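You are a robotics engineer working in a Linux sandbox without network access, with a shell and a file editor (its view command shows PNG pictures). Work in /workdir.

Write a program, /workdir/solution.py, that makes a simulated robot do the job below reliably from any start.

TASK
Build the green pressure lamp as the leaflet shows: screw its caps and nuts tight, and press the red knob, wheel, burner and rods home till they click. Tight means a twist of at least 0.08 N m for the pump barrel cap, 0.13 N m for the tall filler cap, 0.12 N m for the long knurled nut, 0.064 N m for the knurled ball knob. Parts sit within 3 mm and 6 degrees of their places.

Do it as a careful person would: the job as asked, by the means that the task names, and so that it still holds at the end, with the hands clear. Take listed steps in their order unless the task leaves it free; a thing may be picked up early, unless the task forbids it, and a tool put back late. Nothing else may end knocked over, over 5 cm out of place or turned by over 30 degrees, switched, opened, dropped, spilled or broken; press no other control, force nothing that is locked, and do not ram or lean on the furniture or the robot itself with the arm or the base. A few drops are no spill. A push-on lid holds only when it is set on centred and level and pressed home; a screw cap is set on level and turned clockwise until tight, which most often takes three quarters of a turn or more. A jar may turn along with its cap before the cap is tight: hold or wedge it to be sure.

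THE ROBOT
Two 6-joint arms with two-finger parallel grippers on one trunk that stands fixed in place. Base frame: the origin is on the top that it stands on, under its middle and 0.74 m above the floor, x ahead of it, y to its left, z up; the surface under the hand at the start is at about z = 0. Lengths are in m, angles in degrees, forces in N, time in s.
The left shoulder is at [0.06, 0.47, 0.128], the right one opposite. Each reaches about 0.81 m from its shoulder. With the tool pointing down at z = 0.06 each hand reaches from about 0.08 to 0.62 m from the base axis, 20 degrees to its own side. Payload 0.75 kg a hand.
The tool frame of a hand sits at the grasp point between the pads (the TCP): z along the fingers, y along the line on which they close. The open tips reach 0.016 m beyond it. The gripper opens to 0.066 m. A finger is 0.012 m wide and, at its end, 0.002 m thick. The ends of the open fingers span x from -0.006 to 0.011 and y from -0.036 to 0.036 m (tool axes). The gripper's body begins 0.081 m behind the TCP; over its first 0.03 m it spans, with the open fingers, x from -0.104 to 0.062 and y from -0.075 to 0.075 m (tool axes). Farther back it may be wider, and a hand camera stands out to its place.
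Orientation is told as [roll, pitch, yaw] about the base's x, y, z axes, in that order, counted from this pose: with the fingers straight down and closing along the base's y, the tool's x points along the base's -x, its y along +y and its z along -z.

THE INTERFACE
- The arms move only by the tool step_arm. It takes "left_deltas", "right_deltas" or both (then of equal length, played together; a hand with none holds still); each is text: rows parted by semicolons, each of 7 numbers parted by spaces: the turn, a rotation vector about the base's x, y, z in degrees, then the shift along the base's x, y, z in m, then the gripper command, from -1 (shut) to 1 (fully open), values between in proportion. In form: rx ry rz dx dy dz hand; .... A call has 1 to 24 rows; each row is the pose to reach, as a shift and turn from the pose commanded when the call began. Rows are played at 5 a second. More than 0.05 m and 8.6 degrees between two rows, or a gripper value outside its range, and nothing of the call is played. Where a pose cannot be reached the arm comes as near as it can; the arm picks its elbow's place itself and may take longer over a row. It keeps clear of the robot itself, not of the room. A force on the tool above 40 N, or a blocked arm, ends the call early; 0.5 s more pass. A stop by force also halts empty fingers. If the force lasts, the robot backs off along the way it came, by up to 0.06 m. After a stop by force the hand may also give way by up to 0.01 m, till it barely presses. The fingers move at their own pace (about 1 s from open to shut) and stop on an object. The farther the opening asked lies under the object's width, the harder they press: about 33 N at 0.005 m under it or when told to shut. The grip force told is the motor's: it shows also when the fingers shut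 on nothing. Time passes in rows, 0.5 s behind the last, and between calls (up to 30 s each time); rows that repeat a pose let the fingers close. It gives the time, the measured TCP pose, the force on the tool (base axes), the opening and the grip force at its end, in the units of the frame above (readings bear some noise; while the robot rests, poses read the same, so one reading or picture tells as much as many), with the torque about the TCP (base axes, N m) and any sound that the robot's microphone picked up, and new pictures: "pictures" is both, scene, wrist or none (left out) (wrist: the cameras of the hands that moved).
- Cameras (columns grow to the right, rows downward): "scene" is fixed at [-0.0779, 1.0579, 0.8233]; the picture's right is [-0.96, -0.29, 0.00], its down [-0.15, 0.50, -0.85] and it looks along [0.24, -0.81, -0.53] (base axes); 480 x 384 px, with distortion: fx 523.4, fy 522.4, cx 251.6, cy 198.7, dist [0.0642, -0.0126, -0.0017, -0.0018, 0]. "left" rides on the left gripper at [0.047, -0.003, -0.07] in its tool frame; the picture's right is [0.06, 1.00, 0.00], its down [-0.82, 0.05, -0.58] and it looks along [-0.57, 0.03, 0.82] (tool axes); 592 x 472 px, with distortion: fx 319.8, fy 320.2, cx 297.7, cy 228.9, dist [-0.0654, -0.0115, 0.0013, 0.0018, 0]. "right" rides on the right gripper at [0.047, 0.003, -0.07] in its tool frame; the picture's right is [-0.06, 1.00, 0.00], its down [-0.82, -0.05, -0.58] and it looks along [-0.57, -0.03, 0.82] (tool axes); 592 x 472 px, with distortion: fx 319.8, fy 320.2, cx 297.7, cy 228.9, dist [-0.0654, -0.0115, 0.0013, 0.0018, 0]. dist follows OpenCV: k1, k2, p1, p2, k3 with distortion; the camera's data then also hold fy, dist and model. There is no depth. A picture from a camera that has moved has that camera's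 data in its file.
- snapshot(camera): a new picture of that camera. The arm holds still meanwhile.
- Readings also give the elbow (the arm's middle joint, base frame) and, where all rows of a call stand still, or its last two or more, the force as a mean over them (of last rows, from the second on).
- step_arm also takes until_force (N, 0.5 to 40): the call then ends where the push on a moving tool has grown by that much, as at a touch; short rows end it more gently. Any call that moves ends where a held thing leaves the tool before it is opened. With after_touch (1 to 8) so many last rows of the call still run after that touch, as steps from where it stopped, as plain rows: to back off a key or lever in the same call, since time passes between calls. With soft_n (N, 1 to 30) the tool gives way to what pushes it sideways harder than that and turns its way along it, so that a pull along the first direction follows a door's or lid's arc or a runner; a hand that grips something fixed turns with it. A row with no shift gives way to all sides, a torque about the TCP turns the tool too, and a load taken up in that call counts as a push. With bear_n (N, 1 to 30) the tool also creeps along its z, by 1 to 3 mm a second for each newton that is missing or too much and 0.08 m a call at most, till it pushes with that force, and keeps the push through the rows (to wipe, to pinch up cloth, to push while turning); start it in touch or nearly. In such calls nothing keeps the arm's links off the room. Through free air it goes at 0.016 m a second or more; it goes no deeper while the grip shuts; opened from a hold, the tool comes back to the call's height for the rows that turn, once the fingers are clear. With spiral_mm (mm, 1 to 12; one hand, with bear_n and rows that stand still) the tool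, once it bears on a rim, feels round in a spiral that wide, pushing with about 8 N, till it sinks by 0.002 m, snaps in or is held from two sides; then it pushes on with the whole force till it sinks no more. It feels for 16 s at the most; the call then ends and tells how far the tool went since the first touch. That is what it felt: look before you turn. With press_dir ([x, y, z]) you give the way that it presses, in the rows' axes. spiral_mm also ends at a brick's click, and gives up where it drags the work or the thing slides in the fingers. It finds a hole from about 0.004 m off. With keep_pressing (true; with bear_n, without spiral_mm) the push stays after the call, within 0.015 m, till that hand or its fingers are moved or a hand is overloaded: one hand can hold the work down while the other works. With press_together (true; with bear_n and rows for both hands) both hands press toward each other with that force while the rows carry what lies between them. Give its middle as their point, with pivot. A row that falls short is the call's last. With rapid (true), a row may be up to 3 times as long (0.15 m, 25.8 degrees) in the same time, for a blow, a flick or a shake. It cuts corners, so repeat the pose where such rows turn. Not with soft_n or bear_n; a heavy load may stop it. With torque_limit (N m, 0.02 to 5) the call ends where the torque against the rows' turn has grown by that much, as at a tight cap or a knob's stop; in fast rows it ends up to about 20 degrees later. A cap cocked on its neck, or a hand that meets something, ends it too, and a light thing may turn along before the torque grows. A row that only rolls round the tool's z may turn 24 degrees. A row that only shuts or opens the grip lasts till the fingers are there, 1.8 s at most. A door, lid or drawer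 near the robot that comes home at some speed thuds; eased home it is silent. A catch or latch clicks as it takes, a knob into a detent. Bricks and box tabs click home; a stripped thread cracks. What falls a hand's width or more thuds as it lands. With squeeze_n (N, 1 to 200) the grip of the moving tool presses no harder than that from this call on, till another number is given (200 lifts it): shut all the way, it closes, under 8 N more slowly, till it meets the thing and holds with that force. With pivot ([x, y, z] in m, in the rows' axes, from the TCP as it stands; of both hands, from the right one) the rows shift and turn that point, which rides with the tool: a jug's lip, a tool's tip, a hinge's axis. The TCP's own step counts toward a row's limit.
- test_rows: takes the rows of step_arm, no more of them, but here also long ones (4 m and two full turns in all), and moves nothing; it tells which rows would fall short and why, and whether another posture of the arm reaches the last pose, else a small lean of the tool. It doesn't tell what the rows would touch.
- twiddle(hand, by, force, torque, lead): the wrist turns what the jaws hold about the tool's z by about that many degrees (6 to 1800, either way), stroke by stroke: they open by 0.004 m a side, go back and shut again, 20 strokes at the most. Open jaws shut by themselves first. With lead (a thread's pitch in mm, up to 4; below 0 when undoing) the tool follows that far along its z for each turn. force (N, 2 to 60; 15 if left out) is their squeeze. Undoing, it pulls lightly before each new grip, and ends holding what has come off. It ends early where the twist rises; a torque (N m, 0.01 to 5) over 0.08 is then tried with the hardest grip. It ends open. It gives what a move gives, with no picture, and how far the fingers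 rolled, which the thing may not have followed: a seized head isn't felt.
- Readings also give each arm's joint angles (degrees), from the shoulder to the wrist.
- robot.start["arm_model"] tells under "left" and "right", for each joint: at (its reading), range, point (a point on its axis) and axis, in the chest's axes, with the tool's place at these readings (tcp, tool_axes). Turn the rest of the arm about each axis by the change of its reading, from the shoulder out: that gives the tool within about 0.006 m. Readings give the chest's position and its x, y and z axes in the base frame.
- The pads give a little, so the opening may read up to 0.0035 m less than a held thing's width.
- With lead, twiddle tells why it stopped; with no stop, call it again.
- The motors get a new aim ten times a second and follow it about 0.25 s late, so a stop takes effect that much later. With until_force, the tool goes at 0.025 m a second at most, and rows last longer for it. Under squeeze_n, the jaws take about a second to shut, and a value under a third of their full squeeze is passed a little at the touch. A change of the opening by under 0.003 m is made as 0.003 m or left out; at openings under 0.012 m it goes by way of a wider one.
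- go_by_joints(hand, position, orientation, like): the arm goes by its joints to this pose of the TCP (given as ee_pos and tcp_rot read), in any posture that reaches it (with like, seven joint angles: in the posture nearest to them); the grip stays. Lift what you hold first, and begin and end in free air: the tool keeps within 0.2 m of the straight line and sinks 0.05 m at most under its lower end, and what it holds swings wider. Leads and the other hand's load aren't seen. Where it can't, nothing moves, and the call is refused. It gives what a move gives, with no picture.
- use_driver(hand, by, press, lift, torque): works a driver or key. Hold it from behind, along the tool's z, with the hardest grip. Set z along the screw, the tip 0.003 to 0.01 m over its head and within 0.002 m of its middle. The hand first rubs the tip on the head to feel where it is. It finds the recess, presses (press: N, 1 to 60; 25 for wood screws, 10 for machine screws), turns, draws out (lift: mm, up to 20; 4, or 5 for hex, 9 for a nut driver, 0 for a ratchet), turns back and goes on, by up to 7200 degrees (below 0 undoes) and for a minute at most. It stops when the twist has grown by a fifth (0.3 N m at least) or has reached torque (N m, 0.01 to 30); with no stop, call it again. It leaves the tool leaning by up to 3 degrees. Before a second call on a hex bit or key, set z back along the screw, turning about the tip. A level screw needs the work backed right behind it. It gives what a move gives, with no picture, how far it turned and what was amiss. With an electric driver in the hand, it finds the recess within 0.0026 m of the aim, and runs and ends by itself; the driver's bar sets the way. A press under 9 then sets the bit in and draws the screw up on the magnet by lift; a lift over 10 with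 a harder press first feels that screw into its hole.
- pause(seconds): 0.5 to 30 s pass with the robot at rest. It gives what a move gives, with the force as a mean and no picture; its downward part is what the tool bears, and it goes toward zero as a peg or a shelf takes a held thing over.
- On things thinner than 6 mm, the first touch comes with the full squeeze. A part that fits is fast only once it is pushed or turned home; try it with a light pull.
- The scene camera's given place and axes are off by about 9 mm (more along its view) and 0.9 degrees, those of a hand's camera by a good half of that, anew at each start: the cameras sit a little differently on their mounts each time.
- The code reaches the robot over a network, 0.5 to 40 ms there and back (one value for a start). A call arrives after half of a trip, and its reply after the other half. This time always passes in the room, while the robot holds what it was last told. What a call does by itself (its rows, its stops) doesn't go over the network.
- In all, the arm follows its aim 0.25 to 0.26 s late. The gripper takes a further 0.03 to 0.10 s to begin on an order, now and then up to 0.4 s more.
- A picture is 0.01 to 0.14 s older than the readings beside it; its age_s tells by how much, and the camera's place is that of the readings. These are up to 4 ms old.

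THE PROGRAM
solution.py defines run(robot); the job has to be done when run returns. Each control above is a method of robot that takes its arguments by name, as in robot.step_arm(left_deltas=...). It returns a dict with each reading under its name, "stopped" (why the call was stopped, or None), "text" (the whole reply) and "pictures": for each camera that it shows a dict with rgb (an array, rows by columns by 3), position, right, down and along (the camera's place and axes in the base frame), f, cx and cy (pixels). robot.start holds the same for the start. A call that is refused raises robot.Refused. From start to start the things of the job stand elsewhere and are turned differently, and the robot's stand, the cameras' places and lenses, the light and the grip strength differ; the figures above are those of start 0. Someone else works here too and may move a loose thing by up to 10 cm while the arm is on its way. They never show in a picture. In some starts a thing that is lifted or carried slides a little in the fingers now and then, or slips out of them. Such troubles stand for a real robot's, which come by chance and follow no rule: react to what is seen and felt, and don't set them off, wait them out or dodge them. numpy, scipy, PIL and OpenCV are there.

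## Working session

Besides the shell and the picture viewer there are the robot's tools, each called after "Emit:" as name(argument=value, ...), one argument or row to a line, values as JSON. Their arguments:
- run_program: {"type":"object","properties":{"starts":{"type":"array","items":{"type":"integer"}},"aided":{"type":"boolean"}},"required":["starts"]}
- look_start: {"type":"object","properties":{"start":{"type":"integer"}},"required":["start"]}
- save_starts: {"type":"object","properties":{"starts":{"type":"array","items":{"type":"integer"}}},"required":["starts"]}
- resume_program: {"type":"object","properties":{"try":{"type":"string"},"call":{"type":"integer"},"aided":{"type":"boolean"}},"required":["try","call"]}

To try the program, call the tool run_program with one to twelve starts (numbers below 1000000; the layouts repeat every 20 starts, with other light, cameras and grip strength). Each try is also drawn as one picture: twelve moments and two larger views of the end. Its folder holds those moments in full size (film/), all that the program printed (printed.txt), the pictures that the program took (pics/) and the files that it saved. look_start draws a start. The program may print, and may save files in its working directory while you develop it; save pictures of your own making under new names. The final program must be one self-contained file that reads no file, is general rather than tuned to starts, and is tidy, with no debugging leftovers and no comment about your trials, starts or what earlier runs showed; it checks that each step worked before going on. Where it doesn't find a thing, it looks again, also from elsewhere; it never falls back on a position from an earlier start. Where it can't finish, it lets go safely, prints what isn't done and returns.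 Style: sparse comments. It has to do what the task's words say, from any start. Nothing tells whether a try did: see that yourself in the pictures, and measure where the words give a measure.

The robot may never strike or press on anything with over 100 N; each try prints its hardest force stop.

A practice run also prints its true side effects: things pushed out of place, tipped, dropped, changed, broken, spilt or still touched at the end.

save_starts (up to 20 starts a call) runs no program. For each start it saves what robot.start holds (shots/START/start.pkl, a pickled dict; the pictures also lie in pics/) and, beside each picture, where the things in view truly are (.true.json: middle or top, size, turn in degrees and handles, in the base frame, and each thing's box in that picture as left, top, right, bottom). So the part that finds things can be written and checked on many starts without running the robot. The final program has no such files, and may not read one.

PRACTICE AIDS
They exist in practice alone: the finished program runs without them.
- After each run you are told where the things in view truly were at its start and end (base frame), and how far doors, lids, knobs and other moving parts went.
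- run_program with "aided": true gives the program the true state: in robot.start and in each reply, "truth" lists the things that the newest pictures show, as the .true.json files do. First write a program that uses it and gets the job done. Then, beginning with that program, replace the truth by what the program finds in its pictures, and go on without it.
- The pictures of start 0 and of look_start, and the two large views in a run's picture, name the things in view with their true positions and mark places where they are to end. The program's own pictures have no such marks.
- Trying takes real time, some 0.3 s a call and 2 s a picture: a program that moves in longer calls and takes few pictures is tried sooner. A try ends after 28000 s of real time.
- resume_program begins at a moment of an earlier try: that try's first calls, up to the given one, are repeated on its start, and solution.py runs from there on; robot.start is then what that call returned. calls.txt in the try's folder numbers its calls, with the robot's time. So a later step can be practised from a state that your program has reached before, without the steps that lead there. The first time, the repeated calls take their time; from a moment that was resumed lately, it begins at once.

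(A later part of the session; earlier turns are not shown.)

```bash
cd /workdir/dev; cat p2_models.py; cat p8_survey.py; cat /tmp/seg; cat /tmp/jl.py
```

```text
# ---------------------------------------------------------------- the kit
# The board's frame: z = 0 on the table, the tank's seat at x = y = 0. A part's frame sits at its foot.

BOARD_TOP = 12.0
BOSSES = [(sx * $bo_d, sy * $bo_d) for sx, sy in ((1, -1), (-1, -1), (1, 1), (-1, 1))]
ROD_RACK = [(4, 385), (-29, 340), (-62, 385), (-95, 340)]
BURNER_RACK, STRAINER_RACK, PEG = (-5, -170), (-10, -375), (-85, -130)


def tube(outer, inner, top, x, y):
    return Lathe(BRASS, [(outer, 56), (outer, top), (inner, top, HOLE), (0, top)], (x, y, 0))


def can(stuff, radius, height, hole=0.0):
    return [Lathe(stuff, [(0, 0), (radius, 0), (radius, height), *[(hole, height, HOLE)] * (hole > 0), (0, height)])]


def bore(stuff, radius, height, x, y):
    return Lathe(stuff, [(radius, height), (radius, 0)], (x, y, 0))


SHAPES = {
    'board': [box(WOOD, $bx, 0, 11.5, BOARD_TOP, $bl, $bw),
              *holder(*BURNER_RACK, $bb_r), *holder(-10, -255, $gb_r), *holder(-10, -315, $pb_r),
              *holder(*STRAINER_RACK, $sb_r), *[shape for at in ROD_RACK for shape in holder(*at, $rb_r)],
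              Lathe(BLOCK, [($peg_r, 12), ($peg_r, $peg_z), (0, $peg_z)], (*PEG, 0)),
              *[box(BLOCK, *$cl_d * heading(a * DEG)[:2], 12, $cl_z, $cl_w, $cl_l, a) for a in (0, $cl_a, -$cl_a)],
              *[box(BLOCK, x, y + side * apart, 12, 22, length, $rail_w) for side in (-1, 1) for x, y, apart, length
                in ((110, 330, $rail_y, $rail_l), (110, 175, $rail_py, $rail_pl), (-55, 262, $rail_by, $rail_bl))]],
    'tank': [Lathe(GREEN, [($tR, 0), ($tR, $tz1), ($tR2, $tz2), ($tR3, $tz3), ($sR, $tz4), ($sR, $sz), (0, $sz)]),
             tube($ct_R, $ct_r, $ct_z, 0, 0), tube($st_R, $st_r, $st_z, -27, 0),
             tube($fn_R, $fn_r, $fn_z, 0, 58), tube($pn_R, $pn_r, $pn_z, 0, -58),
             Lathe(BRASS, [($v_R, 56), ($v_R, $v_z), ($v_r, $v_z, STEEL), ($v_r, $v_z2), (0, $v_z2)], (-58, 0, 0))],
    'plunger': [Lathe(ANY, [(0, 0), ($pg_R, 0), ($pg_R, $pg_c), ($pg_r, $pg_c, STEEL), ($pg_r, $pg_z0, BRASS),
                            ($pg_F, $pg_z0), ($pg_F, $pg_z1), ($pg_r, $pg_z1, STEEL), ($pg_r, $pg_h), (0, $pg_h)])],
    'pump cap': can(BRASS, $pc_R, $pc_h, $pc_r),
    'knob': can(RED, $rk_R, $rk_h),
    'strainer': [Lathe(BRASS, [(0, 0), ($sn_b, 0), ($sn_b, $sn_z), ($sn_R, $sn_z), ($sn_R, $sn_h),
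                               ($sn_r, $sn_h, ANY), (0, $sn_h)])],
    'wheel': can(DARK, $wh_R, $wh_h),
    'filler cap': can(BRASS, $fc_R, $fc_h),
    'collar': [Lathe(ANY, [($co_r, 0), ($co_R, 0), ($co_R, $co_h, STEEL), ($co_r, $co_h, ANY), ($co_r, 0)])],
    'plate': [Lathe(MATT, [($pl_c, 0), ($pl_R, 0), ($pl_R, $pl_t), ($pl_Ro, $pl_t), ($pl_Ro, $pl_h), ($pl_Ri, $pl_h),
                            ($pl_Ri, $pl_t), ($pl_c, $pl_t), ($pl_c, 0)], holes=[(-27, 0, $pl_s)]),
              bore(MATT, $pl_s, $pl_t, -27, 0),
              *[Lathe(MATT, [($bo_R, $pl_t), ($bo_R, $bo_h), ($bo_r, $bo_h, ANY), (0, $bo_h)], (*at, 0))
                for at in BOSSES]],
    'baffle': [Lathe(BRASS, [($bf_Ri, 0), ($bf_R, 0), ($bf_R, $bf_t), ($bf_Ro, $bf_z2), ($bf_Ro, $bf_h),
                             ($bf_Ri, $bf_h), ($bf_Ri, 0)], holes=[(-27, 0, $bf_s)]),
               bore(BRASS, $bf_s, $bf_z3, -27, 0)],
    'generator': [Lathe(BRASS, [(0, 0), ($ge_r, 0), ($ge_r, $ge_z0), ($ge_R, $ge_z0), ($ge_R, $ge_z1), ($ge_r, $ge_z1),
                                ($ge_r, $ge_z2), ($ge_t, $ge_h), (0, $ge_h)])],
    'nut': [Lathe(BRASS, [(0, 0, HOLE), ($nu_b, 0, BRASS), ($nu_R, 0), ($nu_R, $nu_h), ($nu_r, $nu_h, HOLE), (0, $nu_h)])],
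    'burner': [Lathe(BRASS, [(0, 0), ($bu_r0, 0), ($bu_r0, $bu_z0), ($bu_R, $bu_z0), ($bu_R, $bu_z1), ($bu_r, $bu_z1),
                             ($bu_r, $bu_zb + 2)]),
               Lathe(STEEL, [($bu_sr, $bu_zt - 2), ($bu_sr, $bu_h), (0, $bu_h)]),
               box(BRASS, $bu_x, 0, $bu_zb, $bu_zt, $bu_l, $bu_w),
               Lathe(BRASS, [(0, -$bu_ce), ($bu_cr, -$bu_ce), ($bu_cr, $bu_ce), (0, $bu_ce)], (0, 0, $bu_cz), Y),
               Lathe(BRASS, [(0, $bu_sz), ($bu_sR, $bu_sz), ($bu_sR, $bu_zb + 1)], (-27, 0, 0)),
               *[Lathe(WHITE, [(0, $bu_m0), (5, $bu_m1), ($bu_m2, $bu_m3), ($bu_mr, 56), ($bu_m4, 69), ($bu_m5, 75),
                               ($bu_cr, $bu_m6, BRASS), ($bu_cr, $bu_cz)], (0, side * $bu_cy, 0)) for side in (-1, 1)]],
    'rod': [Lathe(STEEL, [(0, 0), ($ro_r, 0), ($ro_r, $ro_zc), ($ro_R, $ro_z0), ($ro_R, $ro_z1), ($ro_r2, $ro_z1),
                          ($ro_r2, $ro_z2), ($ro_t, $ro_h), (0, $ro_h)])],
    'globe': [Lathe(GLASS, [($gl_r, 0), ($gl_R, 0), ($gl_R, $gl_h), ($gl_r, $gl_h), ($gl_r, 0)])],
    'ring': [Lathe(MATT, [($rg_Ri, 0), ($rg_R, 0), ($rg_R, $rg_t), ($rg_Ro, $rg_t), ($rg_Ro, $rg_h), ($rg_Ri, $rg_h),
                           ($rg_Ri, 0)], holes=[(*at, $rg_r) for at in BOSSES]),
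             *[bore(MATT, $rg_r, $rg_t, *at) for at in BOSSES]],
    'hood': [Lathe(GREEN, [(0, 0), ($hd_f, 0), ($hd_f, $hd_z0), ($hd_R, $hd_z0), ($hd_R, $hd_z1), ($hd_r1, $hd_z2), ($hd_r1, $hd_z3),
                           ($hd_r2, $hd_z3), ($hd_r2, $hd_z4), ($hd_r3, $hd_h), ($hd_r, $hd_h, HOLE), (0, $hd_h)])],
    'ball': [Lathe(BRASS, [(0, 0, HOLE), (3, 0, BRASS), ($ba_b, 0), ($ba_b, $ba_z0), ($ba_R0, $ba_z1), ($ba_R, $ba_z2), ($ba_R, $ba_z3),
                           ($ba_r, $ba_z4), (0, $ba_h)])],
}
PARTS = ('plunger', 'pump cap', 'knob', 'strainer', 'wheel', 'filler cap', 'collar', 'plate', 'baffle', 'generator',
         'nut', 'burner', 'rod 1', 'rod 2', 'rod 3', 'rod 4', 'globe', 'ring', 'hood', 'ball')
REVERSIBLE = ('collar', 'globe')
LARGE = ('collar', 'plate', 'baffle', 'burner', 'globe', 'ring', 'hood')
HOMES = {'plate': spot(110, 175, 22), 'ring': spot(110, 330, 22), 'baffle': spot(-55, 262, 22),
         'generator': spot(-10, -255, 16), 'plunger': spot(-10, -315, 12), 'strainer': spot(*STRAINER_RACK, 14),
         'burner': spot(*BURNER_RACK, 15), **{f'rod {k + 1}': spot(*at, 12) for k, at in enumerate(ROD_RACK)}}
ZONES = {'collar': ((-140, 110), (30, 220)), 'globe': ((60, -240), (180, -20)), 'hood': ((60, -400), (180, -280)),
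         'burner': ((-70, -215), (40, -105)),
         **dict.fromkeys(('pump cap', 'knob', 'strainer', 'wheel', 'filler cap', 'nut', 'ball'), ((-235, -410), (120, 20)))}


def finger(side):
    """One finger in the tool's axes, as if shut: its blade, and the shoulder and carriage behind that."""
    blade = [($f_xf, $f_y0, $f_z), ($f_xb, $f_y0, $f_z), ($f_xf, $f_t, $f_z), ($f_xb, $f_t, $f_z),
             ($f_xf2, $f_yb, -40), ($f_xf2, $f_yo, -40), ($f_xb2, $f_yb, -40), ($f_xb2, $f_yo, -40)]
    shoulder = itertools.product((-24, $f_sx), (7, $f_sy), ($f_sz, -82))
    return [Hull(FINGER, np.array(blade) * [1, side, 1]), Hull(FINGER, np.array(list(shoulder)) * [1, side, 1])]


FINGERS = {side: finger(side) for side in (-1, 1)}
HAND = [box(BODY, 0, 0, -112, -72, 50, 152), box(BODY, -64, 0, -150, -80, 82, 50),
        box(BODY, 44, 0, -98, -66, 38, 26), box(BODY, 0, 0, -235, -112, 66, 66)]
FOREARM = [box(BODY, 0, 0, -30, 320, 56, 70)]


# ---------------------------------------------------------------- looking round

SURVEY = [('left', (-30, 170), -30, 65), ('left', (0, 260), -80, 55), ('left', (-150, -40), -80, 55),
          ('right', (-140, -110), 70, 65), ('right', (-160, -240), 100, 70), ('right', (-20, -150), 100, 65),
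          ('right', (40, -160), 30, 62), ('right', (110, -300), 0, 58), ('right', (-30, -320), 20, 70),
          ('right', (-50, -320), -40, 60), ('right', (40, -350), -50, 65)]


def look(arm):
    """Takes a picture and places it by what stands firm."""
    view = arm.world.snap(arm)
    view.placed = arm.world.register(view)
    return view


def get_bearings(world):
    tank, views = world.put('tank', spot(0, 0, BOARD_TOP), spread([0.7, 0.7, 0.1], [0.1, 0.1, 1])), []
    for arm, side in ((world.left, 1), (world.right, -1)):
        for way, slope in ((-60, 55), (-40, 62), (-80, 50), (-55, 68)):
            aim(arm, np.array([0, 0.04 * side, 0.06]), way * side, slope, 0.3)
            view = world.snap(arm)
            any(world.fit([view], arm.fingers, 0.6, spread(0.3, 0.3)) > 0.6 for _ in range(3))
            before = world.save()
            lock(world, view, 100)
            if world.register(view, [world.board, tank], 0.47):
                views.append(view)
                arm.wood = view.wood
                break
            world.load(before)
        else:
            raise Trouble('the tank is not to be seen')
    return views


def survey(world):
    """Finds the board, both arms' errors and the parts."""
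    views = get_bearings(world)
    for name, T in HOMES.items():
        if name not in ZONES:
            world.put(name, T, spread([0.7, 0.7, 0.1], [0.5, 0.5, 1]))
    for side, at, way, slope in SURVEY:
        arm = getattr(world, side)
        aim(arm, np.r_[at, 15] * MM, way, slope, 0.3)
        views.append(look(arm))
    for _ in range(2):
        find(world, {name: zone for name, zone in ZONES.items() if name not in world.things}, views)


def by_nearness(world, point):
    return sorted(world.arms, key=lambda arm: norm(arm.base[:2, 3] - point[:2]))


def seek(world, step):
    """Looks for a part on the lamp if it was lost there, then under where it was seen last, and then ever farther off."""
    name, seat, views = step.name, step.place.pose(world), []
    last = world.last_seen.get(name, frame(np.r_[np.mean(ZONES.get(name, np.zeros((2, 2))), 0) * MM, 0]))
    start = last[:2, 3] / MM
    tiles = sorted(itertools.product((-220, -20, 110), range(-400, 401, 200)), key=lambda at: norm(at - start))
    stops = [(np.r_[start, 15], 130, [last]), *[(np.r_[at, 15], 110, []) for at in tiles]]
    if norm(start - seat[:2, 3] / MM) < 40:
        stops.insert(0, (apply(seat, world.kit[name].middle) / MM, 55,
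                         [last, *[shifted(seat, h * Z) for h in np.arange(0, step.place.lift(world), 7 * MM)]]))
    for at, half, likely in stops:
        for turn in (-50, 50, 0):
            for arm in by_nearness(world, at * MM):
                out = at * MM - arm.base[:3, 3]
                with contextlib.suppress(Trouble):
                    aim(arm, at * MM, np.arctan2(out[1], out[0]) / DEG + turn, 62 if at[2] < 50 else 45, 0.28)
                    views.append(look(arm))
                    break
        find(world, {name: np.minimum(at[:2] + [[-half], [half]], (200, 520))}, views[-6:], True, likely)
        with contextlib.suppress(Trouble):
            if name in world.things:
                return inspect(world, world.things[name])
    world.last_seen[name] = last
    raise Trouble(f'the {name} is nowhere to be seen')


def wide_hole(view, part, known, height):
    """The evidence that the nut's end at this height has the wide hole, not the narrow one; 0 where it is unseen."""
    P = apply(part.T, [r * MM * heading(a) + height * Z for r in (4.7, 8.2) for a in np.arange(12) * np.pi / 6])
    eye, uv = view.T[:3, 3], view.project(P)
    seen = view.within(uv) & (cast([part, *known, *view.hands], eye, unit(P - eye))[0] > norm(P - eye, axis=1) - 0.5 * MM)
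    inner, outer = view.tones(view.sample(view.rgb, uv[None])[0])[:, 0].reshape(2, -1)
    return (unit(eye - P[0]) @ part.T[:3, 2]) ** 2 * (ramp(outer - inner, 0.1, 0.6) * seen.reshape(2, -1).all(0)).mean()


def which_way(part, views, known):
    """Fits a part to the pictures, also end over end, and the ball every way round.
    Gives the best pose, its match and whether it is clearly the best."""
    R, middle = part.T[:3, :3], apply(part.T, part.middle)
    turns = attitudes(part, True) if part.name == 'ball' else [R, R @ rot(X * np.pi)][:2 - (part.name in LARGE)]
    ghosts = [part.at(frame(middle - R @ part.middle, R)) for R in turns]
    shares, counts = np.array([polish(ghost, views, known, spread(2, 5)) for ghost in ghosts]).T
    axes = np.array([ghost.T[:3, 2] for ghost in ghosts])
    merits = (shares - 0.3) * counts / max(counts.mean(), 1) + 0.03 * axes[:, 2]
    if part.name == 'nut':
        merits += [sum(wide_hole(view, ghost, known, 0) - wide_hole(view, ghost, known, 2 * part.middle[2])
                       for view in views) for ghost in ghosts]
    k = merits.argmax()
    lead = merits[k] - merits[axes @ axes[k] < 0.7].max(initial=-9)
    say('  inspect', part.name, shares[:2], counts[:2], merits[:2], 'best %.2f lead %.2f' % (shares[k], lead), pose(ghosts[k].T))  #D
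    return ghosts[k].T, shares.max(), lead >= {'nut': 0.5, 'ball': 0.06}.get(part.name, 0)


def inspect(world, part):
    """Looks closely at a part from two sides or more, and makes out which end is which."""
    views, axis, known = [], part.T[:3, 2], [t for t in world.things.values() if t is not part]
    points = apply(part.T, part.cloud)
    part.local = shifted(part.local, max((floor(points) - points[:, 2]).max(), 0) * Z)
    middle, outline = apply(part.T, part.middle), apply(part.T, part.outline)

    def suits(i):
        eye = middle - far[i] * lines[i]
        return (cast(known, eye, unit(outline - eye))[0] > norm(outline - eye, axis=1) - 2 * MM).mean() > clear

    for clear, arm in itertools.product((0.85, 0.85, 0.5, 0.1), by_nearness(world, middle)):
        Q, lines, far, roll = sights(arm, middle, np.array([0.13, 0.18, 0.24]) + part.sizes.max(), (28, 40, 52, 64))
        cost = 4 * np.abs(np.abs(lines @ axis) - 0.72) + 6 * far + 0.2 * np.abs(roll)
        for view in views:
            cost += 5 * np.maximum(lines @ unit(middle - view.T[:3, 3]) - 0.6, 0)
        with contextlib.suppress(Trouble):
            visit(arm, Q, cost, suits)
            views.append(look(arm))
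        T, share, certain = which_way(part, views, known)
        if len(views) > 1 and (certain or share < enough(part) - 0.08):
            break
    if share < enough(part) - 0.08:
        world.lose(part)
        raise Trouble(f'the {part.name} is not where it was')
    host = world.things['tank'] if middle[2] > 0.07 else world.board
    if len(part.shapes) == 1 and abs(T[2, 2]) < 0.9:
        T = T @ spot(0, 0, 0, np.arctan2(T[2, 1], T[2, 0]) / DEG)
    world.put(part.name, inv(host.T) @ T, spread(0.7, 1.5), host).firm = True
    if len(part.shapes) > 1:
        spin(views, part, 180)
#!/bin/bash
awk -v a="STEP $2\$" '$0~a{f=1;next} /STEP /{f=0} f' /workdir/runs/${R:-013}_start$1/out.txt
import sys
sys.path.insert(0,'/workdir/dev')
import os
keep=open('/tmp/a.png','rb').read() if os.path.exists('/tmp/a.png') else None
from off import *
if keep: open('/tmp/a.png','wb').write(keep)
run,side,a,b=sys.argv[1:5]
d,calls,fits=load_log(run)
for n in range(int(a),int(b)+1):
    name,k,r=calls[n]
    if name=='snapshot' : continue
    rows=k.get(side+'_deltas')
    if name=='step_arm' and rows is None: continue
    last=np.array(rows.split(';')[-1].split(),float) if rows else None
    print(n,'%.1f'%r['clock'],name[:4],len(rows.split(';')) if rows else '', None if last is None else '%s %s %.2f'%(last[:3].round(1),(last[3:6]*1000).round(1),last[6]),'->',(np.array(r[side+'_ee_pos'])*1000).round(1),np.array(r[side+'_joint angles'])[[0,1,3,4,5,6]],np.array(r[side+'_force']),'op %.1f'%(r[side+'_opening']*1000),(r['stopped'] or '')[:30])
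```

```bash
cd /workdir/runs; for s in 65 67 68 70 71 72 73 74 75 77 82 83; do echo "== $s"; grep -E "RESULT ball|TROUBLE" 017_start$s/out.txt | cut -c1-140 | tail -8; done; R=017 /tmp/seg 65 ball | grep -E "hold|stroke" | cut -c1-170 | awk 'NR<6 || NR%6==0'
```

```text
== 65
2599/2402 RESULT ball True 565s (-0.6 0.6 259.6|0.2 2.8 -89.3) []
== 67
2474/2338 RESULT ball True 508s (-0.6 0.4 259.7|-1.4 0.7 -105.6) []
== 68
859/853 TROUBLE the nut is not where it was 
876/879 TROUBLE no grasp serves for the nut 
2374/2301 RESULT ball True 477s (-0.4 0.6 260.6|-0.9 0.3 -89.2) []
== 70
2367/2192 TROUBLE the ball is not tight 
2629/2455 RESULT ball True 627s (0.3 1.2 259.6|2.0 0.7 -90.3) []
== 71
1604/1578 TROUBLE the rod 3 is not between the fingers 
2327/2226 TROUBLE the ball is not tight 
2469/2363 TROUBLE what the ball is screwed to has come loose 
2508/2397 TROUBLE the ball does not click 
2550/2432 TROUBLE the ball does not click 
2588/2465 TROUBLE the ball does not click 
2622/2493 TROUBLE the ball does not click 
2624/2498 RESULT ball False 581s (-0.7 -0.5 263.3|1.9 0.7 -45.5) ['pop']
== 72
1955/1914 TROUBLE the ball is not tight 
2134/2086 TROUBLE the ball is not tight 
2492/2394 RESULT ball True 657s (-0.3 0.9 260.7|-0.7 0.7 -61.0) []
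== 73
464/469 TROUBLE the filler cap is not where it was 
2134/2126 TROUBLE the ball is not tight 
2307/2287 TROUBLE the ball is not tight 
2431/2401 TROUBLE the ball is not tight 
2561/2524 TROUBLE the ball is not tight 
2709/2665 TROUBLE the ball is not tight 
2958/2922 RESULT ball True 988s (0.1 0.7 259.5|2.7 -0.4 -60.5) []
== 74
790/762 TROUBLE the left arm was stopped 
1659/1595 TROUBLE the rod 3 is not between the fingers 
1690/1632 TROUBLE the rod 3 is not between the fingers 
1701/1647 TROUBLE the rod 3 is not where it was 
1805/1758 TROUBLE the rod 3 is not between the fingers 
1815/1768 TROUBLE the rod 3 is not where it was 
1879/1913 TROUBLE no grasp serves for the rod 3 
== 75
472/466 TROUBLE the filler cap is not where it was 
994/967 TROUBLE the right arm finds no clear way 
1552/1550 TROUBLE the rod 3 is not between the fingers 
2551/2492 RESULT ball True 604s (-0.1 0.0 259.6|-0.2 0.5 -90.5) []
== 77
897/834 TROUBLE the right arm was stopped 
919/860 TROUBLE the right arm was stopped 
945/889 TROUBLE the fingers do not get round the nut 
979/923 TROUBLE the fingers do not get round the nut 
1001/948 TROUBLE the fingers do not get round the nut 
1025/981 TROUBLE the fingers do not get round the nut 
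== 82
2026/1934 TROUBLE the ball is not tight 
2310/2190 TROUBLE the ball is not tight 
2490/2355 TROUBLE the ball is not tight 
2639/2490 RESULT ball True 736s (-0.1 0.2 260.7|1.3 1.8 -75.7) []
== 83
1364/1336 TROUBLE the rod 1 is not between the fingers 
2351/2243 TROUBLE the ball is not tight 
2620/2509 RESULT ball True 661s (-0.3 0.6 259.9|0.5 2.2 -31.0) []
2032/1892   hold left cost 13.6 lean 36 turn 195 angle 30 [-65.66  18.35  58.08   5.93  69.74 -15.55]
2032/1892   hold right cost 10.1 lean 20 turn 202 angle 45 [ 59.33  16.79  55.38   1.29  87.86 -20.81]
2053/1913    stroke False borne 0.01 (-0.4 0.6 265.4|1.0 2.0 -89.3) tank (-2.8 0.9 12.3|-0.0 0.1 -6.9) []
2064/1922    stroke False borne 0.01 (-0.4 0.6 265.2|0.7 2.1 -89.3) tank (-2.6 0.9 12.3|-0.0 0.1 -6.8) []
2075/1930    stroke False borne 0.03 (-0.5 0.6 265.1|0.5 2.2 -89.3) tank (-2.6 0.7 12.3|-0.0 0.1 -6.8) []
2086/1940    stroke False borne 0.03 (-0.5 0.6 265.0|0.5 2.4 -89.4) tank (-2.8 0.7 12.3|-0.0 0.1 -6.8) []
2151/1992    stroke False borne 0.03 (-0.6 0.4 264.3|0.2 2.4 -89.4) tank (-2.7 0.6 12.3|-0.0 0.1 -6.9) []
2216/2045    stroke False borne 0.02 (-0.7 0.6 263.6|0.3 2.8 -89.4) tank (-2.7 0.6 12.3|-0.0 0.1 -6.9) []
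2288/2104    stroke False borne 0.04 (-0.6 0.6 262.8|0.4 2.4 -89.4) tank (-2.7 0.7 12.3|-0.0 0.1 -6.9) []
2354/2157    stroke False borne 0.00 (-0.5 0.6 262.1|0.4 2.7 -89.3) tank (-2.7 0.7 12.3|-0.0 0.1 -7.1) []
2422/2213    stroke False borne 0.03 (-0.6 0.7 261.4|0.3 2.8 -89.4) tank (-2.9 0.7 12.3|-0.0 0.1 -7.1) []
2485/2273    stroke False borne 0.01 (-0.6 0.6 260.6|0.1 3.0 -89.4) tank (-2.9 0.8 12.3|-0.0 0.1 -7.2) []
2551/2346    stroke False borne 0.02 (-0.6 0.7 259.8|0.0 3.1 -89.4) tank (-2.8 0.9 12.3|-0.0 0.1 -7.3) []
```

```bash
cd /workdir/runs; R=017 /tmp/seg 65 ball | grep -vE " fit |observe" | cut -c1-200 | tail -90
```

```text
2502/2291    gripped opening 24.5 [-1.6 -4.9 -1.7]
2503/2295      turn True 45.0 44.2 [ -1.79   1.   286.92] [-2.2 -4.6 -0.5] twist 0.04 lag 0.63 op 24.8 []
2507/2297    stroke False borne 0.02 (-0.6 0.5 260.4|0.2 2.9 -89.4) tank (-2.9 0.7 12.3|-0.0 0.1 -7.2) []
2508/2299      turn True 0.0 -0.2 [ -1.73   1.26 289.31] [3.2 3.8 3.5] twist -0.09 lag -0.66 op 31.1 []
2508/2299      creep [-0.72 -0.45 -3.15 -0.85  0.03  0.2 ] [0.04 0.   0.45 0.   0.   0.  ] [-0. -0. -0. -0. -0. -0.] [3.2 3.8 3.5]
2509/2300      creep [ 0.45 -0.12  0.36 -0.3  -0.13 -0.48] [ 0.    0.    0.   -0.12  0.    0.  ] [ 1. -0.  1. -0. -0. -0.] [3.2 5.3 4. ]
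2510/2300      creep [-0.29  1.01  2.28  0.07  0.02 -0.48] [ 0.09  0.   -0.36  0.    0.    0.49] [ 1. -0.  1. -1. -0. -0.] [3.2 5.8 4.4]
2513/2303    gripped opening 24.1 [1.4 1.7 3.7]
2514/2308      turn True 45.0 44.1 [ -0.5    1.84 288.54] [2.3 0.1 2.5] twist 0.06 lag 0.80 op 24.8 []
2518/2309    stroke False borne 0.03 (-0.6 0.6 260.2|0.3 2.9 -89.4) tank (-2.9 0.8 12.3|-0.0 0.1 -7.3) []
2519/2311      turn True 0.0 -0.3 [ -0.24   2.37 289.55] [-0.4 -2.2 -2.4] twist -0.03 lag -0.72 op 30.8 []
2519/2311      creep [-2.16 -1.45 -3.57 -1.46  0.07 -0.15] [ 0.35  0.    0.45 -0.55  0.44  0.  ] [-0. -0. -0. -0. -0. -0.] [-0.4 -2.2 -2.4]
2520/2312      creep [-0.18  0.44 -1.34 -0.37  0.29 -0.8 ] [ 0.12  0.    0.26 -0.18 -0.23  0.77] [ 1. -0.  1. -1.  1. -0.] [1.8 3.1 2.1]
2521/2313      creep [ 0.31  0.52  0.   -0.06  0.28 -0.45] [ 0.    0.    0.05  0.   -0.2   0.43] [ 1. -0.  1. -1. -1.  1.] [0.9 1.5 1.6]
2524/2315    gripped opening 24.1 [-1.5 -1.9  0.3]
2525/2320      turn True 45.0 44.6 [ -2.14   0.86 288.37] [1.6 0.8 3.7] twist 0.06 lag 0.42 op 24.5 []
2529/2322    stroke False borne 0.03 (-0.6 0.6 260.1|0.2 3.0 -89.4) tank (-2.9 0.9 12.3|-0.0 0.1 -7.3) []
2530/2324      turn True 0.0 -0.1 [ -1.92   1.03 289.48] [0.2 1.1 0.6] twist -0.06 lag -0.38 op 30.8 []
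2530/2324      creep [-0.47  0.01 -3.61 -0.93 -0.01 -0.14] [ 0.05  0.    0.63  0.   -0.27  0.  ] [-0. -0. -0. -0. -0. -0.] [0.2 1.1 0.6]
2531/2325      creep [-1.   -0.18 -2.5  -0.85  0.19 -0.38] [0.09 0.   0.38 0.   0.   0.  ] [ 1. -0.  1. -0. -1. -0.] [2.6 2.9 5. ]
2532/2325      creep [-0.46 -0.39 -0.99 -0.76  0.05 -0.65] [0.02 0.   0.23 0.   0.   0.45] [ 1. -0.  1. -0. -1. -0.] [-0.1  1.5  2.8]
2535/2328    gripped opening 24.8 [-0.9 -0.8  0.5]
2536/2332      turn True 45.0 44.3 [ -2.14   1.15 285.41] [-2.1 -1.7 -0.4] twist 0.04 lag 0.59 op 25.2 []
2540/2334    stroke False borne 0.02 (-0.6 0.6 260.0|0.1 3.0 -89.4) tank (-2.9 0.9 12.3|-0.0 0.1 -7.3) []
2541/2335      turn True 0.0 -0.1 [ -1.92   1.8  289.22] [-3.3 -6.5 -5.3] twist -0.02 lag -0.65 op 31.1 []
2541/2335      creep [-0.45 -0.79 -3.49 -1.3  -0.38 -0.26] [ 0.34  0.    0.5  -0.84  0.    0.  ] [-0. -0. -0. -0. -0. -0.] [-3.3 -6.5 -5.3]
2542/2336      creep [-0.73  1.31  0.1  -0.2   0.05 -0.75] [ 0.27  0.    0.   -0.3  -0.22  0.83] [ 1. -0.  1. -1. -0. -0.] [2.6 4.4 3.6]
2543/2337      creep [-0.07 -0.65  0.22 -0.45  0.28 -0.43] [ 0.    0.    0.   -0.08  0.17  0.38] [ 1. -0.  1. -1. -1.  1.] [2.1 2.2 3.5]
2546/2339    gripped opening 24.5 [0.2 2.  2.6]
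2547/2344      turn True 45.0 44.4 [ -1.61   1.34 285.66] [2.6 1.5 3.5] twist 0.05 lag 0.61 op 25.2 []
2551/2346    stroke False borne 0.02 (-0.6 0.7 259.8|0.0 3.1 -89.4) tank (-2.8 0.9 12.3|-0.0 0.1 -7.3) []
2552/2348      turn True 0.0 -0.3 [ -1.41   1.96 286.58] [-3.7 -4.2 -3.5] twist -0.06 lag -0.34 op 31.1 []
2552/2348      creep [-0.88 -0.79 -1.02 -1.03  0.11 -0.25] [0.04 0.   0.   0.   0.34 0.  ] [-0. -0. -0. -0. -0. -0.] [-3.7 -4.2 -3.5]
2553/2349      creep [-0.67 -0.21 -0.78 -0.74  0.16 -0.53] [0.05 0.   0.   0.   0.16 0.43] [-0. -0. -0. -0.  1. -0.] [-1.2 -1.1 -1.4]
2554/2349      creep [-0.67 -0.   -0.46 -0.76 -0.02 -0.12] [0.06 0.   0.   0.   0.11 0.  ] [ 1. -0. -0. -0.  1.  1.] [2.9 5.1 4. ]
2557/2352    gripped opening 24.1 [3.1 4.5 7.1]
2558/2356      turn True 45.0 44.1 [ -2.05   0.96 288.37] [2.3 1.9 5.1] twist 0.03 lag 0.82 op 24.8 []
2562/2358    stroke False borne 0.01 (-0.6 0.6 259.7|0.1 3.0 -89.4) tank (-2.9 1.0 12.3|-0.0 0.1 -7.4) []
2563/2359      turn True 0.0 -0.9 [ -1.24   1.19 289.39] [2.  4.7 4. ] twist -0.04 lag -0.14 op 30.8 []
2563/2359      creep [-1.09 -0.08 -3.9  -1.11 -0.03 -0.71] [ 0.41  0.    0.62 -0.75 -0.16  0.77] [-0. -0. -0. -0. -0. -0.] [2.  4.7 4. ]
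2564/2360      creep [-0.15 -0.53 -1.38 -0.62  0.28 -0.13] [ 0.    0.    0.25 -0.04  0.    0.  ] [ 1. -0.  1. -1. -1.  1.] [1.  1.3 2.1]
2565/2361      creep [ 0.46 -0.92  0.   -0.52  0.26 -0.08] [ 0.    0.    0.   -0.24  0.17  0.  ] [ 1. -0.  1. -1. -1.  1.] [3.7 4.1 4.4]
2568/2363    gripped opening 24.1 [-4.1 -5.4  0.6]
2569/2370      turn True 45.0 44.1 [ -2.25   0.89 287.73] [-1.6 -1.4 -0.3] twist 0.11 lag 0.94 op 24.8 []
2570/2370      turn True 46.5 45.8 [ -2.13   0.9  287.77] [2.2 1.8 4.3] twist 0.03 lag 0.67 op 24.8 []
2571/2371      turn True 48.0 47.5 [ -2.09   0.93 287.87] [0.9 1.2 2.8] twist 0.04 lag 0.55 op 24.8 []
2572/2372      turn True 49.5 49.0 [ -1.94   1.04 287.79] [ 3.   4.  10.2] twist 0.02 lag 0.47 op 24.8 []
2573/2372      turn True 51.0 50.4 [ -1.98   0.96 287.8 ] [-0.2 -2.3 -0.5] twist 0.05 lag 0.63 op 24.8 []
2577/2374    spin tank 0 0.31 at0 0.25
2577/2374    stroke False borne 0.07 (-0.6 0.5 259.6|0.3 2.9 -89.3) tank (-2.8 0.9 12.3|-0.0 0.1 -7.4) []
2578/2379      turn True 0.0 -0.2 [ -0.96   1.76 290.32] [-1.  -1.5 -2.6] twist -0.04 lag -0.52 op 30.8 []
2578/2379      creep [-1.34 -0.76 -4.94 -1.39 -0.14 -0.06] [ 0.38  0.    0.73 -0.72  0.    0.  ] [-0. -0. -0. -0. -0. -0.] [-1.  -1.5 -2.6]
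2579/2380      creep [-0.1   0.8   0.91  0.06  0.31 -0.78] [ 0.06  0.    0.    0.   -0.19  0.77] [ 1. -0.  1. -1. -0. -0.] [ 0.2 -0.7 -0.5]
2580/2381      creep [ 0.52  0.41  0.93 -0.02  0.12 -0.28] [ 0.    0.    0.   -0.06 -0.18  0.26] [ 1. -0.  1. -1. -1.  1.] [-3.  -3.5 -1.9]
2583/2384    gripped opening 24.8 [-2.2 -3.3  0. ]
2584/2384      turn True 1.5 0.8 [ -2.14   2.74 285.9 ] [-1.3 -0.9  0.3] twist 0.02 lag 0.60 op 24.8 []
2585/2386      turn True 3.0 2.7 [ -2.15   2.63 285.99] [-3.  -3.1  0.7] twist -0.03 lag 0.20 op 24.8 []
2586/2386      turn True 4.5 4.0 [ -2.07   2.63 286.09] [-3.  -4.4 -0.3] twist -0.05 lag 0.40 op 24.5 []
2587/2388      turn True 6.0 5.7 [ -2.     2.62 286.07] [-0.4 -2.8 -0.2] twist 0.01 lag 0.14 op 24.5 []
2588/2389      turn True 7.5 7.2 [ -1.98   2.54 286.1 ] [-1.9 -3.8  1.7] twist -0.06 lag 0.19 op 24.1 []
2589/2393    >> step_arm stopped in row 8 (right hand): the torque grew by the amount asked; the commanded pose is now the measured one stopped in row 8 (right hand): the torque grew by the amount ask
2589/2393      turn False 31.4 31.4 [ -1.5    2.21 286.59] [2.  1.9 3.3] twist -0.14 lag -0.02 op 24.1 []
2590/2393      turn True 32.9 31.5 [ -1.5    2.21 286.59] [-0.2 -1.4 -0.8] twist 0.13 lag 1.38 op 24.1 []
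2591/2394      turn True 34.4 32.9 [ -1.44   2.32 286.51] [2.2 3.5 5.3] twist 0.16 lag 1.54 op 24.1 []
2592/2395      turn True 35.9 34.2 [ -1.39   2.22 286.51] [0.5 2.1 1. ] twist 0.15 lag 1.68 op 24.1 []
2596/2396    spin tank 0 0.31 at0 0.25
2596/2396    stroke True borne 0.15 (-0.6 0.6 259.5|0.1 3.1 -89.4) tank (-2.8 1.1 12.3|-0.0 0.1 -7.4) []
2599/2402    spin tank 0 0.31 at0 0.25
2599/2402 RESULT ball True 565s (-0.6 0.6 259.6|0.2 2.8 -89.3) []
2599/2402 CHECKPOINT ball
2601/2402 POPTEST [('leather-cupped plunger', [0.3, -0.086, 0.073], -171.0, 0), ('fuel strainer', [0.315, 0.029, 0.088], -151.0, 0), ('perforated collar', [0.308, -0.029, 0.099], -7.0, 0), ('burner pl
2601/2402   hold left cost 14.2 lean 36 turn 195 angle 30 [-64.78  18.66  58.53   3.47  69.84 -14.7 ]
2601/2402   hold right cost 10.3 lean 20 turn 202 angle 45 [ 58.44  17.34  55.54   3.6   88.13 -21.73]
2601/2402   watch 50 best 2.92 own 0.14 far 0.19 slope 14
2609/2419      creep [ 2.24  1.24 -5.96  0.12 -0.01 -0.07] [ 0.    0.    1.19 -0.33 -1.19  0.  ] [ 1. -1.  1. -1. -1.  1.] [ 7.1 10.3  7. ]
2610/2420      creep [ 0.44 -0.24 -0.7   0.09  0.3   0.29] [ 0.    0.    0.12 -0.13 -0.07  0.  ] [ 1. -1.  1. -1. -1.  1.] [3.9 4.4 3.1]
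2611/2421      creep [ 0.31 -0.13 -2.5   0.11  0.36  0.4 ] [ 0.    0.    0.44 -0.08 -0.23  0.  ] [ 1. -1.  1. -1. -1.  1.] [2.4 5.2 1.4]
2612/2422      creep [-0.16  0.57 -2.5   0.39  0.38  0.45] [ 0.05  0.    0.46  0.   -0.36  0.  ] [ 1. -1.  1. -1. -1.  1.] [5.6 9.6 6.4]
2613/2422      creep [-0.6   0.16 -2.5   0.44  0.45  0.47] [ 0.07 -0.09  0.59  0.   -0.34  0.  ] [ 1. -1.  1. -1. -1.  1.] [5.3 8.1 6.3]
2614/2423      creep [-1.2  -0.25 -2.5   0.57  0.4   0.54] [ 0.1  -0.27  0.85  0.   -0.44  0.  ] [ 1. -1.  1. -1. -1.  1.] [6.2 9.1 5.8]
2615/2424      creep [ 0.43 -0.23 -1.11  0.91  0.11  0.24] [ 0.   -0.33  0.76 -0.12 -0.69  0.  ] [ 1. -1.  1. -1. -1.  1.] [6.5 9.5 5. ]
2616/2425      creep [ 0.62 -0.21 -0.8   1.02  0.22  0.19] [ 0.   -0.33  0.71 -0.16 -0.69  0.  ] [ 1. -1.  1. -1. -1.  1.] [6.8 9.6 5.6]
2617/2425      creep [-0.29 -0.44  0.    0.89  0.49  0.27] [ 0.   -0.32  0.52  0.   -0.4   0.  ] [ 1. -1.  1. -1. -1.  1.] [5.7 9.9 5.6]
2618/2426      creep [-0.02 -0.4   0.    0.44  0.64  0.29] [ 0.   -0.07  0.09 -0.04  0.    0.  ] [ 1. -1.  1. -1. -1.  1.] [ 6.3 10.2  5.7]
2619/2427    at grasp (0.4 0.5 1.7|0.8 0.3 0.0)
2621/2428    gripped opening 24.1 [-0.8 -1.  -0.3]
2622/2429 PULL 2 [ -6.9  -9.8 -21.1] 3.2 []
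2623/2430 PULL 4 [ -5.5  -9.2 -21.3] 4.5 []
2624/2431 PULL 6 [ -0.3   0.2 -12.2] 7.4 []
2631/2442 END wall 3433 cpu 228
```

```bash
cd /workdir/dev; OMP_NUM_THREADS=1 python /tmp/jl.py 017_start65 right 2528 2570 | cut -c1-200
```

```text
2530 2323.9 step 3 [ -6.  -15.7  41.7] [0. 0. 0.] -0.06 -> [310.4 -39.6 299.3] [ 58.1  16.8  56.1   4.2  87.4 -21.7] [0.2 1.1 0.6] op 30.8 
2531 2324.6 step 1 [-0.5  0.3  0.2] [-1.5  0.6 -6. ] -0.06 -> [310.9 -39.4 298.2] [ 58.1  16.8  56.3   4.1  87.1 -22. ] [2.6 2.9 5. ] op 30.8 
2532 2325.3 step 1 [-0.3  0.2  0.1] [-1.  -0.2 -2.4] -0.06 -> [310.4 -39.2 296.7] [ 58.1  16.8  56.5   4.3  87.  -22.2] [-0.1  1.5  2.8] op 30.8 
2533 2326.0 step 1 [-0.1  0.4 -0.6] [-0.4 -0.2 -1.4] -0.06 -> [309.5 -39.5 293.2] [ 58.2  16.7  57.2   4.2  86.9 -21.7] [3.5 3.2 4.1] op 30.8 
2534 2326.7 step 1 [ 0.8 -0.1  0.2] [1.9 0.3 4.9] -0.06 -> [308.9 -38.7 294.1] [ 58.2  16.8  57.    4.5  86.8 -21.7] [-0.6 -1.8 -1.1] op 30.8 
2535 2327.8 step 1 [0. 0. 0.] [0. 0. 0.] -1.00 -> [310.1 -39.  294.1] [ 58.1  16.8  57.    4.4  86.8 -21.7] [-0.9 -0.8  0.5] op 24.8 
2536 2332.1 step 12 [  5.5  15.6 -41.8] [0. 0. 0.] -1.00 -> [310.6 -39.6 295.3] [58.  16.8 56.8  4.5 87.  22.6] [-2.1 -1.7 -0.4] op 25.2 
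2537 2332.8 step 1 [ 0.2 -0.2  0.5] [ 1.1 -0.1  2.1] -1.00 -> [310.6 -39.5 295.3] [58.  16.8 56.8  4.5 87.  22.7] [-0.9 -0.3 -0.5] op 25.2 
2538 2333.7 step 1 [0. 0. 0.] [0. 0. 0.] -0.06 -> [310.2 -39.2 295.8] [57.9 16.8 56.7  4.8 87.  22.7] [-2.9 -2.7 -2.9] op 31.1 
2541 2335.4 step 3 [ -5.5 -15.8  41.8] [0. 0. 0.] -0.06 -> [310.5 -38.8 299.1] [ 57.9  16.8  56.1   4.9  87.2 -21.8] [-3.3 -6.5 -5.3] op 31.1 
2542 2336.2 step 1 [-1.3 -0.3  0.2] [-1.5 -1.  -6.1] -0.06 -> [310.7 -40.8 294.4] [ 58.1  16.8  56.9   4.1  87.2 -22.4] [2.6 4.4 3.6] op 31.1 
2543 2336.9 step 1 [ 0.3 -0.1 -0.8] [-0.4  1.8  0.5] -0.06 -> [310.  -38.9 294.2] [ 58.4  16.8  57.    3.8  86.7 -21.9] [2.1 2.2 3.5] op 31.1 
2544 2337.6 step 1 [-0.5  0.3 -0.3] [-0.7 -1.7 -0.7] -0.06 -> [310.  -39.3 293.9] [ 58.4  16.8  57.    3.7  86.8 -21.4] [0.9 0.  1.4] op 31.1 
2545 2338.3 step 1 [ 1.1 -0.2  0.2] [2.1 1.2 4.9] -0.06 -> [310.8 -38.8 294. ] [ 58.2  16.8  57.    4.   86.7 -21.5] [-0.3 -0.9 -1.1] op 31.1 
2546 2339.4 step 1 [0. 0. 0.] [0. 0. 0.] -1.00 -> [310.3 -38.5 294.3] [ 58.2  16.8  57.    4.2  86.6 -21.5] [0.2 2.  2.6] op 24.5 
2547 2344.4 step 12 [  5.9  15.5 -41.8] [0. 0. 0.] -1.00 -> [311.  -39.4 295.5] [58.2 16.8 56.7  3.9 86.8 22.9] [2.6 1.5 3.5] op 25.2 
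2548 2345.1 step 1 [ 0.2 -0.2  0.5] [ 1.  -0.1  1.6] -1.00 -> [311.2 -39.2 295.5] [58.1 16.8 56.8  4.1 86.7 22.8] [1.8 3.1 6. ] op 25.2 
2549 2346.3 step 1 [0. 0. 0.] [0. 0. 0.] -0.06 -> [311.2 -39.  295.9] [58.1 16.8 56.7  4.1 86.7 22.8] [-3.  -2.7 -4.2] op 31.1 
2552 2347.9 step 3 [ -5.9 -15.7  41.7] [0. 0. 0.] -0.06 -> [310.9 -38.7 296.4] [ 58.1  16.8  56.7   4.4  86.7 -21.8] [-3.7 -4.2 -3.5] op 31.1 
2553 2348.7 step 1 [-0.5  0.3  0.1] [-1.2 -1.3 -0.7] -0.06 -> [310.7 -39.2 296.2] [ 58.1  16.8  56.6   4.3  87.  -22.1] [-1.2 -1.1 -1.4] op 31.1 
2554 2349.4 step 1 [-0.1  0.3 -0.4] [-1.7  0.4 -0.2] -0.06 -> [310.7 -39.4 295.9] [ 58.1  16.8  56.7   4.3  87.  -21.7] [2.9 5.1 4. ] op 31.1 
2555 2350.1 step 1 [-0.1  0.1  0.1] [-0.7 -0.  -0.1] -0.06 -> [308.7 -39.6 295.4] [ 58.3  16.8  56.7   4.1  87.3 -21.5] [-1.9 -2.8 -3.2] op 31.1 
2556 2350.8 step 1 [ 0.5 -0.  -0.1] [1.2 0.8 0.9] -0.06 -> [308.9 -39.  296.2] [ 58.3  16.8  56.6   4.4  87.2 -21.5] [1.9 4.1 3. ] op 31.1 
2557 2352.1 step 1 [0. 0. 0.] [0. 0. 0.] -1.00 -> [309.7 -39.4 297.2] [ 58.1  16.7  56.5   4.5  87.1 -21.5] [3.1 4.5 7.1] op 24.1 
2558 2355.8 step 12 [  5.6  15.6 -41.8] [0. 0. 0.] -1.00 -> [310.6 -39.8 298.2] [58.  16.8 56.1  4.3 87.4 22.6] [2.3 1.9 5.1] op 24.8 
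2559 2356.6 step 1 [ 0.3 -0.4  0.6] [ 1.8 -0.3  2.9] -1.00 -> [310.7 -39.8 298.3] [58.  16.8 56.1  4.5 87.4 22.7] [-1.1 -2.1 -2.3] op 24.8 
2560 2357.5 step 1 [0. 0. 0.] [0. 0. 0.] -0.06 -> [310.8 -39.7 298.5] [58.  16.8 56.1  4.5 87.4 22.6] [-4.3 -5.1 -4.7] op 30.8 
2563 2359.2 step 3 [ -5.6 -15.9  41.7] [0. 0. 0.] -0.06 -> [311.1 -39.4 299.2] [ 57.9  16.8  56.    4.7  87.3 -22.3] [2.  4.7 4. ] op 30.8 
2564 2360.0 step 1 [-0.9  0.  -0.7] [-1.8  0.3 -6.3] -0.06 -> [310.1 -38.9 296.7] [ 58.4  16.8  56.4   3.8  87.1 -21.5] [1.  1.3 2.1] op 30.8 
2565 2360.7 step 1 [-0.2  0.1 -0. ] [-0.1 -0.4 -1.6] -0.06 -> [309.5 -38.5 295.2] [ 58.5  16.8  56.7   3.7  86.9 -21.3] [3.7 4.1 4.4] op 30.8 
2566 2361.4 step 1 [-0.6  0.1 -0. ] [-0.2 -2.  -0.7] -0.06 -> [309.3 -40.5 294.6] [ 58.5  16.8  56.7   3.5  87.4 -21.3] [-1.  -0.6 -0.1] op 30.8 
2567 2362.1 step 1 [ 1.  -0.2 -0.1] [0.8 1.5 5. ] -0.06 -> [308.5 -40.  297.9] [ 58.5  16.8  56.1   3.8  87.8 -21.3] [-2.9 -5.3 -3.1] op 30.8 
2568 2363.4 step 1 [0. 0. 0.] [0. 0. 0.] -1.00 -> [309.7 -39.2 298.6] [ 58.3  16.9  56.    3.9  87.5 -21.4] [-4.1 -5.4  0.6] op 24.1 
2569 2369.5 step 12 [  5.9  15.2 -41.9] [0. 0. 0.] -1.00 -> [310.4 -39.8 297.6] [58.2 16.9 56.2  3.9 87.5 22.7] [-1.6 -1.4 -0.3] op 24.8 
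2570 2370.3 step 1 [ 0.2  0.5 -1.4] [0. 0. 0.] -1.00 -> [310.5 -39.8 297.6] [58.2 16.8 56.2  3.9 87.4 24.4] [2.2 1.8 4.3] op 24.8 
```

```bash
cd /workdir/runs; R=017 /tmp/seg 71 ball | grep -vE " fit |observe|spin" | cut -c1-160 | grep -B42 -m1 "come loose"
```

```text
2416/2314    gripped opening 24.2 [-0.6 -0.4  0.3]
2417/2315      turn True 1.5 1.0 [  2.48   3.95 286.37] [1.2 2.  1.3] twist -0.02 lag 0.50 op 24.2 []
2418/2316      turn True 3.0 2.4 [  2.45   4.06 286.38] [3.1 6.5 6.7] twist -0.02 lag 0.61 op 24.0 []
2419/2316      turn True 4.5 3.9 [  2.45   4.06 286.29] [2.5 4.3 5.6] twist 0.01 lag 0.62 op 24.0 []
2420/2317      turn True 6.0 5.3 [  2.42   3.95 286.26] [1.8 4.7 4.6] twist -0.00 lag 0.71 op 24.0 []
2421/2318      turn True 7.5 6.7 [  2.4    4.03 286.15] [3.  7.4 8.6] twist 0.00 lag 0.80 op 24.0 []
2422/2319      turn True 45.0 44.1 [  0.98   3.49 286.23] [-0.7  1.3 -0.3] twist 0.10 lag 0.89 op 24.5 []
2423/2320      turn True 46.5 45.7 [  0.99   3.48 286.22] [ 0.6  3.5 -0.3] twist 0.10 lag 0.79 op 24.7 []
2424/2321      turn True 48.0 47.3 [  1.07   3.5  286.23] [ 0.6  0.6 -0.4] twist 0.09 lag 0.71 op 24.7 []
2425/2322      turn True 49.5 48.9 [  1.05   3.62 286.24] [2.4 5.8 2.8] twist 0.13 lag 0.66 op 24.7 []
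2426/2322      turn True 51.0 50.0 [  0.83   3.92 286.11] [1.2 5.  1.1] twist 0.12 lag 1.01 op 24.7 []
2430/2324    stroke False borne 0.12 (-0.7 -0.2 262.5|0.8 1.1 -45.5) tank (1.7 5.3 12.1|-0.0 0.2 -14.9) []
2431/2329      turn True 0.0 -0.4 [  1.92   3.29 283.28] [2.  3.7 1.4] twist -0.06 lag -0.33 op 30.7 []
2431/2329      creep [ 0.    1.62  3.61  0.28 -0.65 -0.8 ] [ 0.35  0.   -0.61 -0.64  0.    0.85] [-0. -0. -0. -0. -0. -0.] [2.  3.7 1.4]
2432/2330      creep [-0.04  0.56  0.    0.09  0.23 -0.63] [ 0.03  0.    0.    0.   -0.14  0.61] [ 1. -0. -1. -1. -0.  1.] [-1.1 -3.1 -4.6]
2433/2330      creep [-0.16 -0.24 -0.1  -0.28  0.06 -0.11] None [ 1. -0. -1. -1. -1.  1.] [ 0.3 -0.1 -2.2]
2435/2332    gripped opening 24.2 [ 1.7  3.3 -0.5]
2436/2333      turn True 1.5 1.3 [  2.54   5.95 286.76] [ 0.3  2.7 -0.4] twist -0.03 lag 0.24 op 24.2 []
2437/2334      turn True 3.0 2.6 [  2.6    5.95 286.75] [2.2 5.4 4.5] twist 0.00 lag 0.47 op 24.2 []
2438/2334      turn True 4.5 3.8 [  2.6    5.94 286.84] [2.6 5.8 3.3] twist 0.03 lag 0.73 op 24.0 []
2439/2335      turn True 6.0 5.7 [  2.62   5.9  286.85] [1.9 5.  3.4] twist 0.02 lag 0.33 op 24.0 []
2440/2336      turn True 7.5 6.9 [  2.6    5.91 286.86] [3.3 5.  4.3] twist 0.04 lag 0.64 op 24.0 []
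2441/2337      turn True 45.0 44.1 [  2.75   5.66 286.78] [-1.4 -1.3 -0.1] twist 0.10 lag 0.93 op 24.5 []
2442/2338      turn True 46.5 46.0 [  2.76   5.54 286.89] [ 0.1  1.4 -0.5] twist 0.09 lag 0.57 op 24.7 []
2443/2338      turn True 48.0 47.1 [  2.77   5.51 286.97] [ 1.5  2.  -0.6] twist 0.12 lag 0.90 op 24.7 []
2444/2339      turn True 49.5 48.7 [  2.87   5.44 286.99] [ 0.3  3.8 -0.4] twist 0.08 lag 0.82 op 24.7 []
2445/2340      turn True 51.0 50.3 [  2.82   5.48 287.08] [-0.3  2.1 -0.1] twist 0.09 lag 0.74 op 24.7 []
2449/2342    stroke False borne 0.11 (-0.7 -0.2 262.3|0.9 1.1 -45.5) tank (1.7 5.3 12.1|-0.0 0.2 -14.8) []
2450/2346      turn True 0.0 0.1 [  3.53   5.25 286.32] [3.5 6.6 4.3] twist -0.01 lag -0.60 op 30.7 []
2450/2346      creep [-1.6  -0.34  0.43 -0.48 -0.11  0.51] [ 0.14  0.    0.    0.    0.32 -0.41] [-0. -0. -0. -0. -0. -0.] [3.5 6.6 4.3]
2451/2347      creep [-1.25 -0.44  0.47 -0.32  0.17 -0.48] [0.1  0.   0.   0.   0.29 0.45] [ 1. -0. -0. -0.  1. -1.] [3.3 5.7 2.7]
2452/2348      creep [ 0.74 -0.05  1.64 -0.01 -0.14 -0.44] [ 0.    0.    0.   -0.19 -0.11  0.33] [ 1. -0. -0. -0.  1.  1.] [3.9 7.2 3.1]
2455/2350    gripped opening 23.5 [3.  4.1 1.9]
2456/2351      turn True 1.5 1.1 [  2.38   4.38 281.23] [ 4.4  6.7 -0.7] twist -0.04 lag 0.40 op 23.5 []
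2457/2352      turn True 3.0 2.7 [  2.28   4.3  281.14] [-0.2  0.2 -1. ] twist -0.01 lag 0.28 op 23.3 []
2458/2352      turn True 4.5 4.3 [  2.16   3.87 281.41] [-0.6 -2.3 -2.8] twist -0.02 lag 0.21 op 23.3 []
2459/2353      turn True 6.0 5.7 [  2.33   3.9  281.51] [2.1 2.4 0. ] twist -0.05 lag 0.30 op 23.3 []
2460/2354      turn True 7.5 7.3 [  2.34   3.97 281.61] [0.7 1.  0.4] twist -0.07 lag 0.16 op 23.0 []
2461/2355      turn True 45.0 43.8 [  1.6    4.02 281.62] [2.2 4.9 0. ] twist 0.16 lag 1.18 op 23.5 []
2462/2356      turn True 46.5 45.3 [  1.49   4.04 281.53] [ 0.8  2.3 -0.2] twist 0.21 lag 1.18 op 23.8 []
2464/2358    >> step_arm None heard: pop
2466/2358    stroke True borne 0.18 (-1.0 0.4 263.3|1.0 1.0 -45.4) tank (2.4 4.0 12.1|-0.0 0.2 -14.1) []
2469/2363 TROUBLE what the ball is screwed to has come loose 
```

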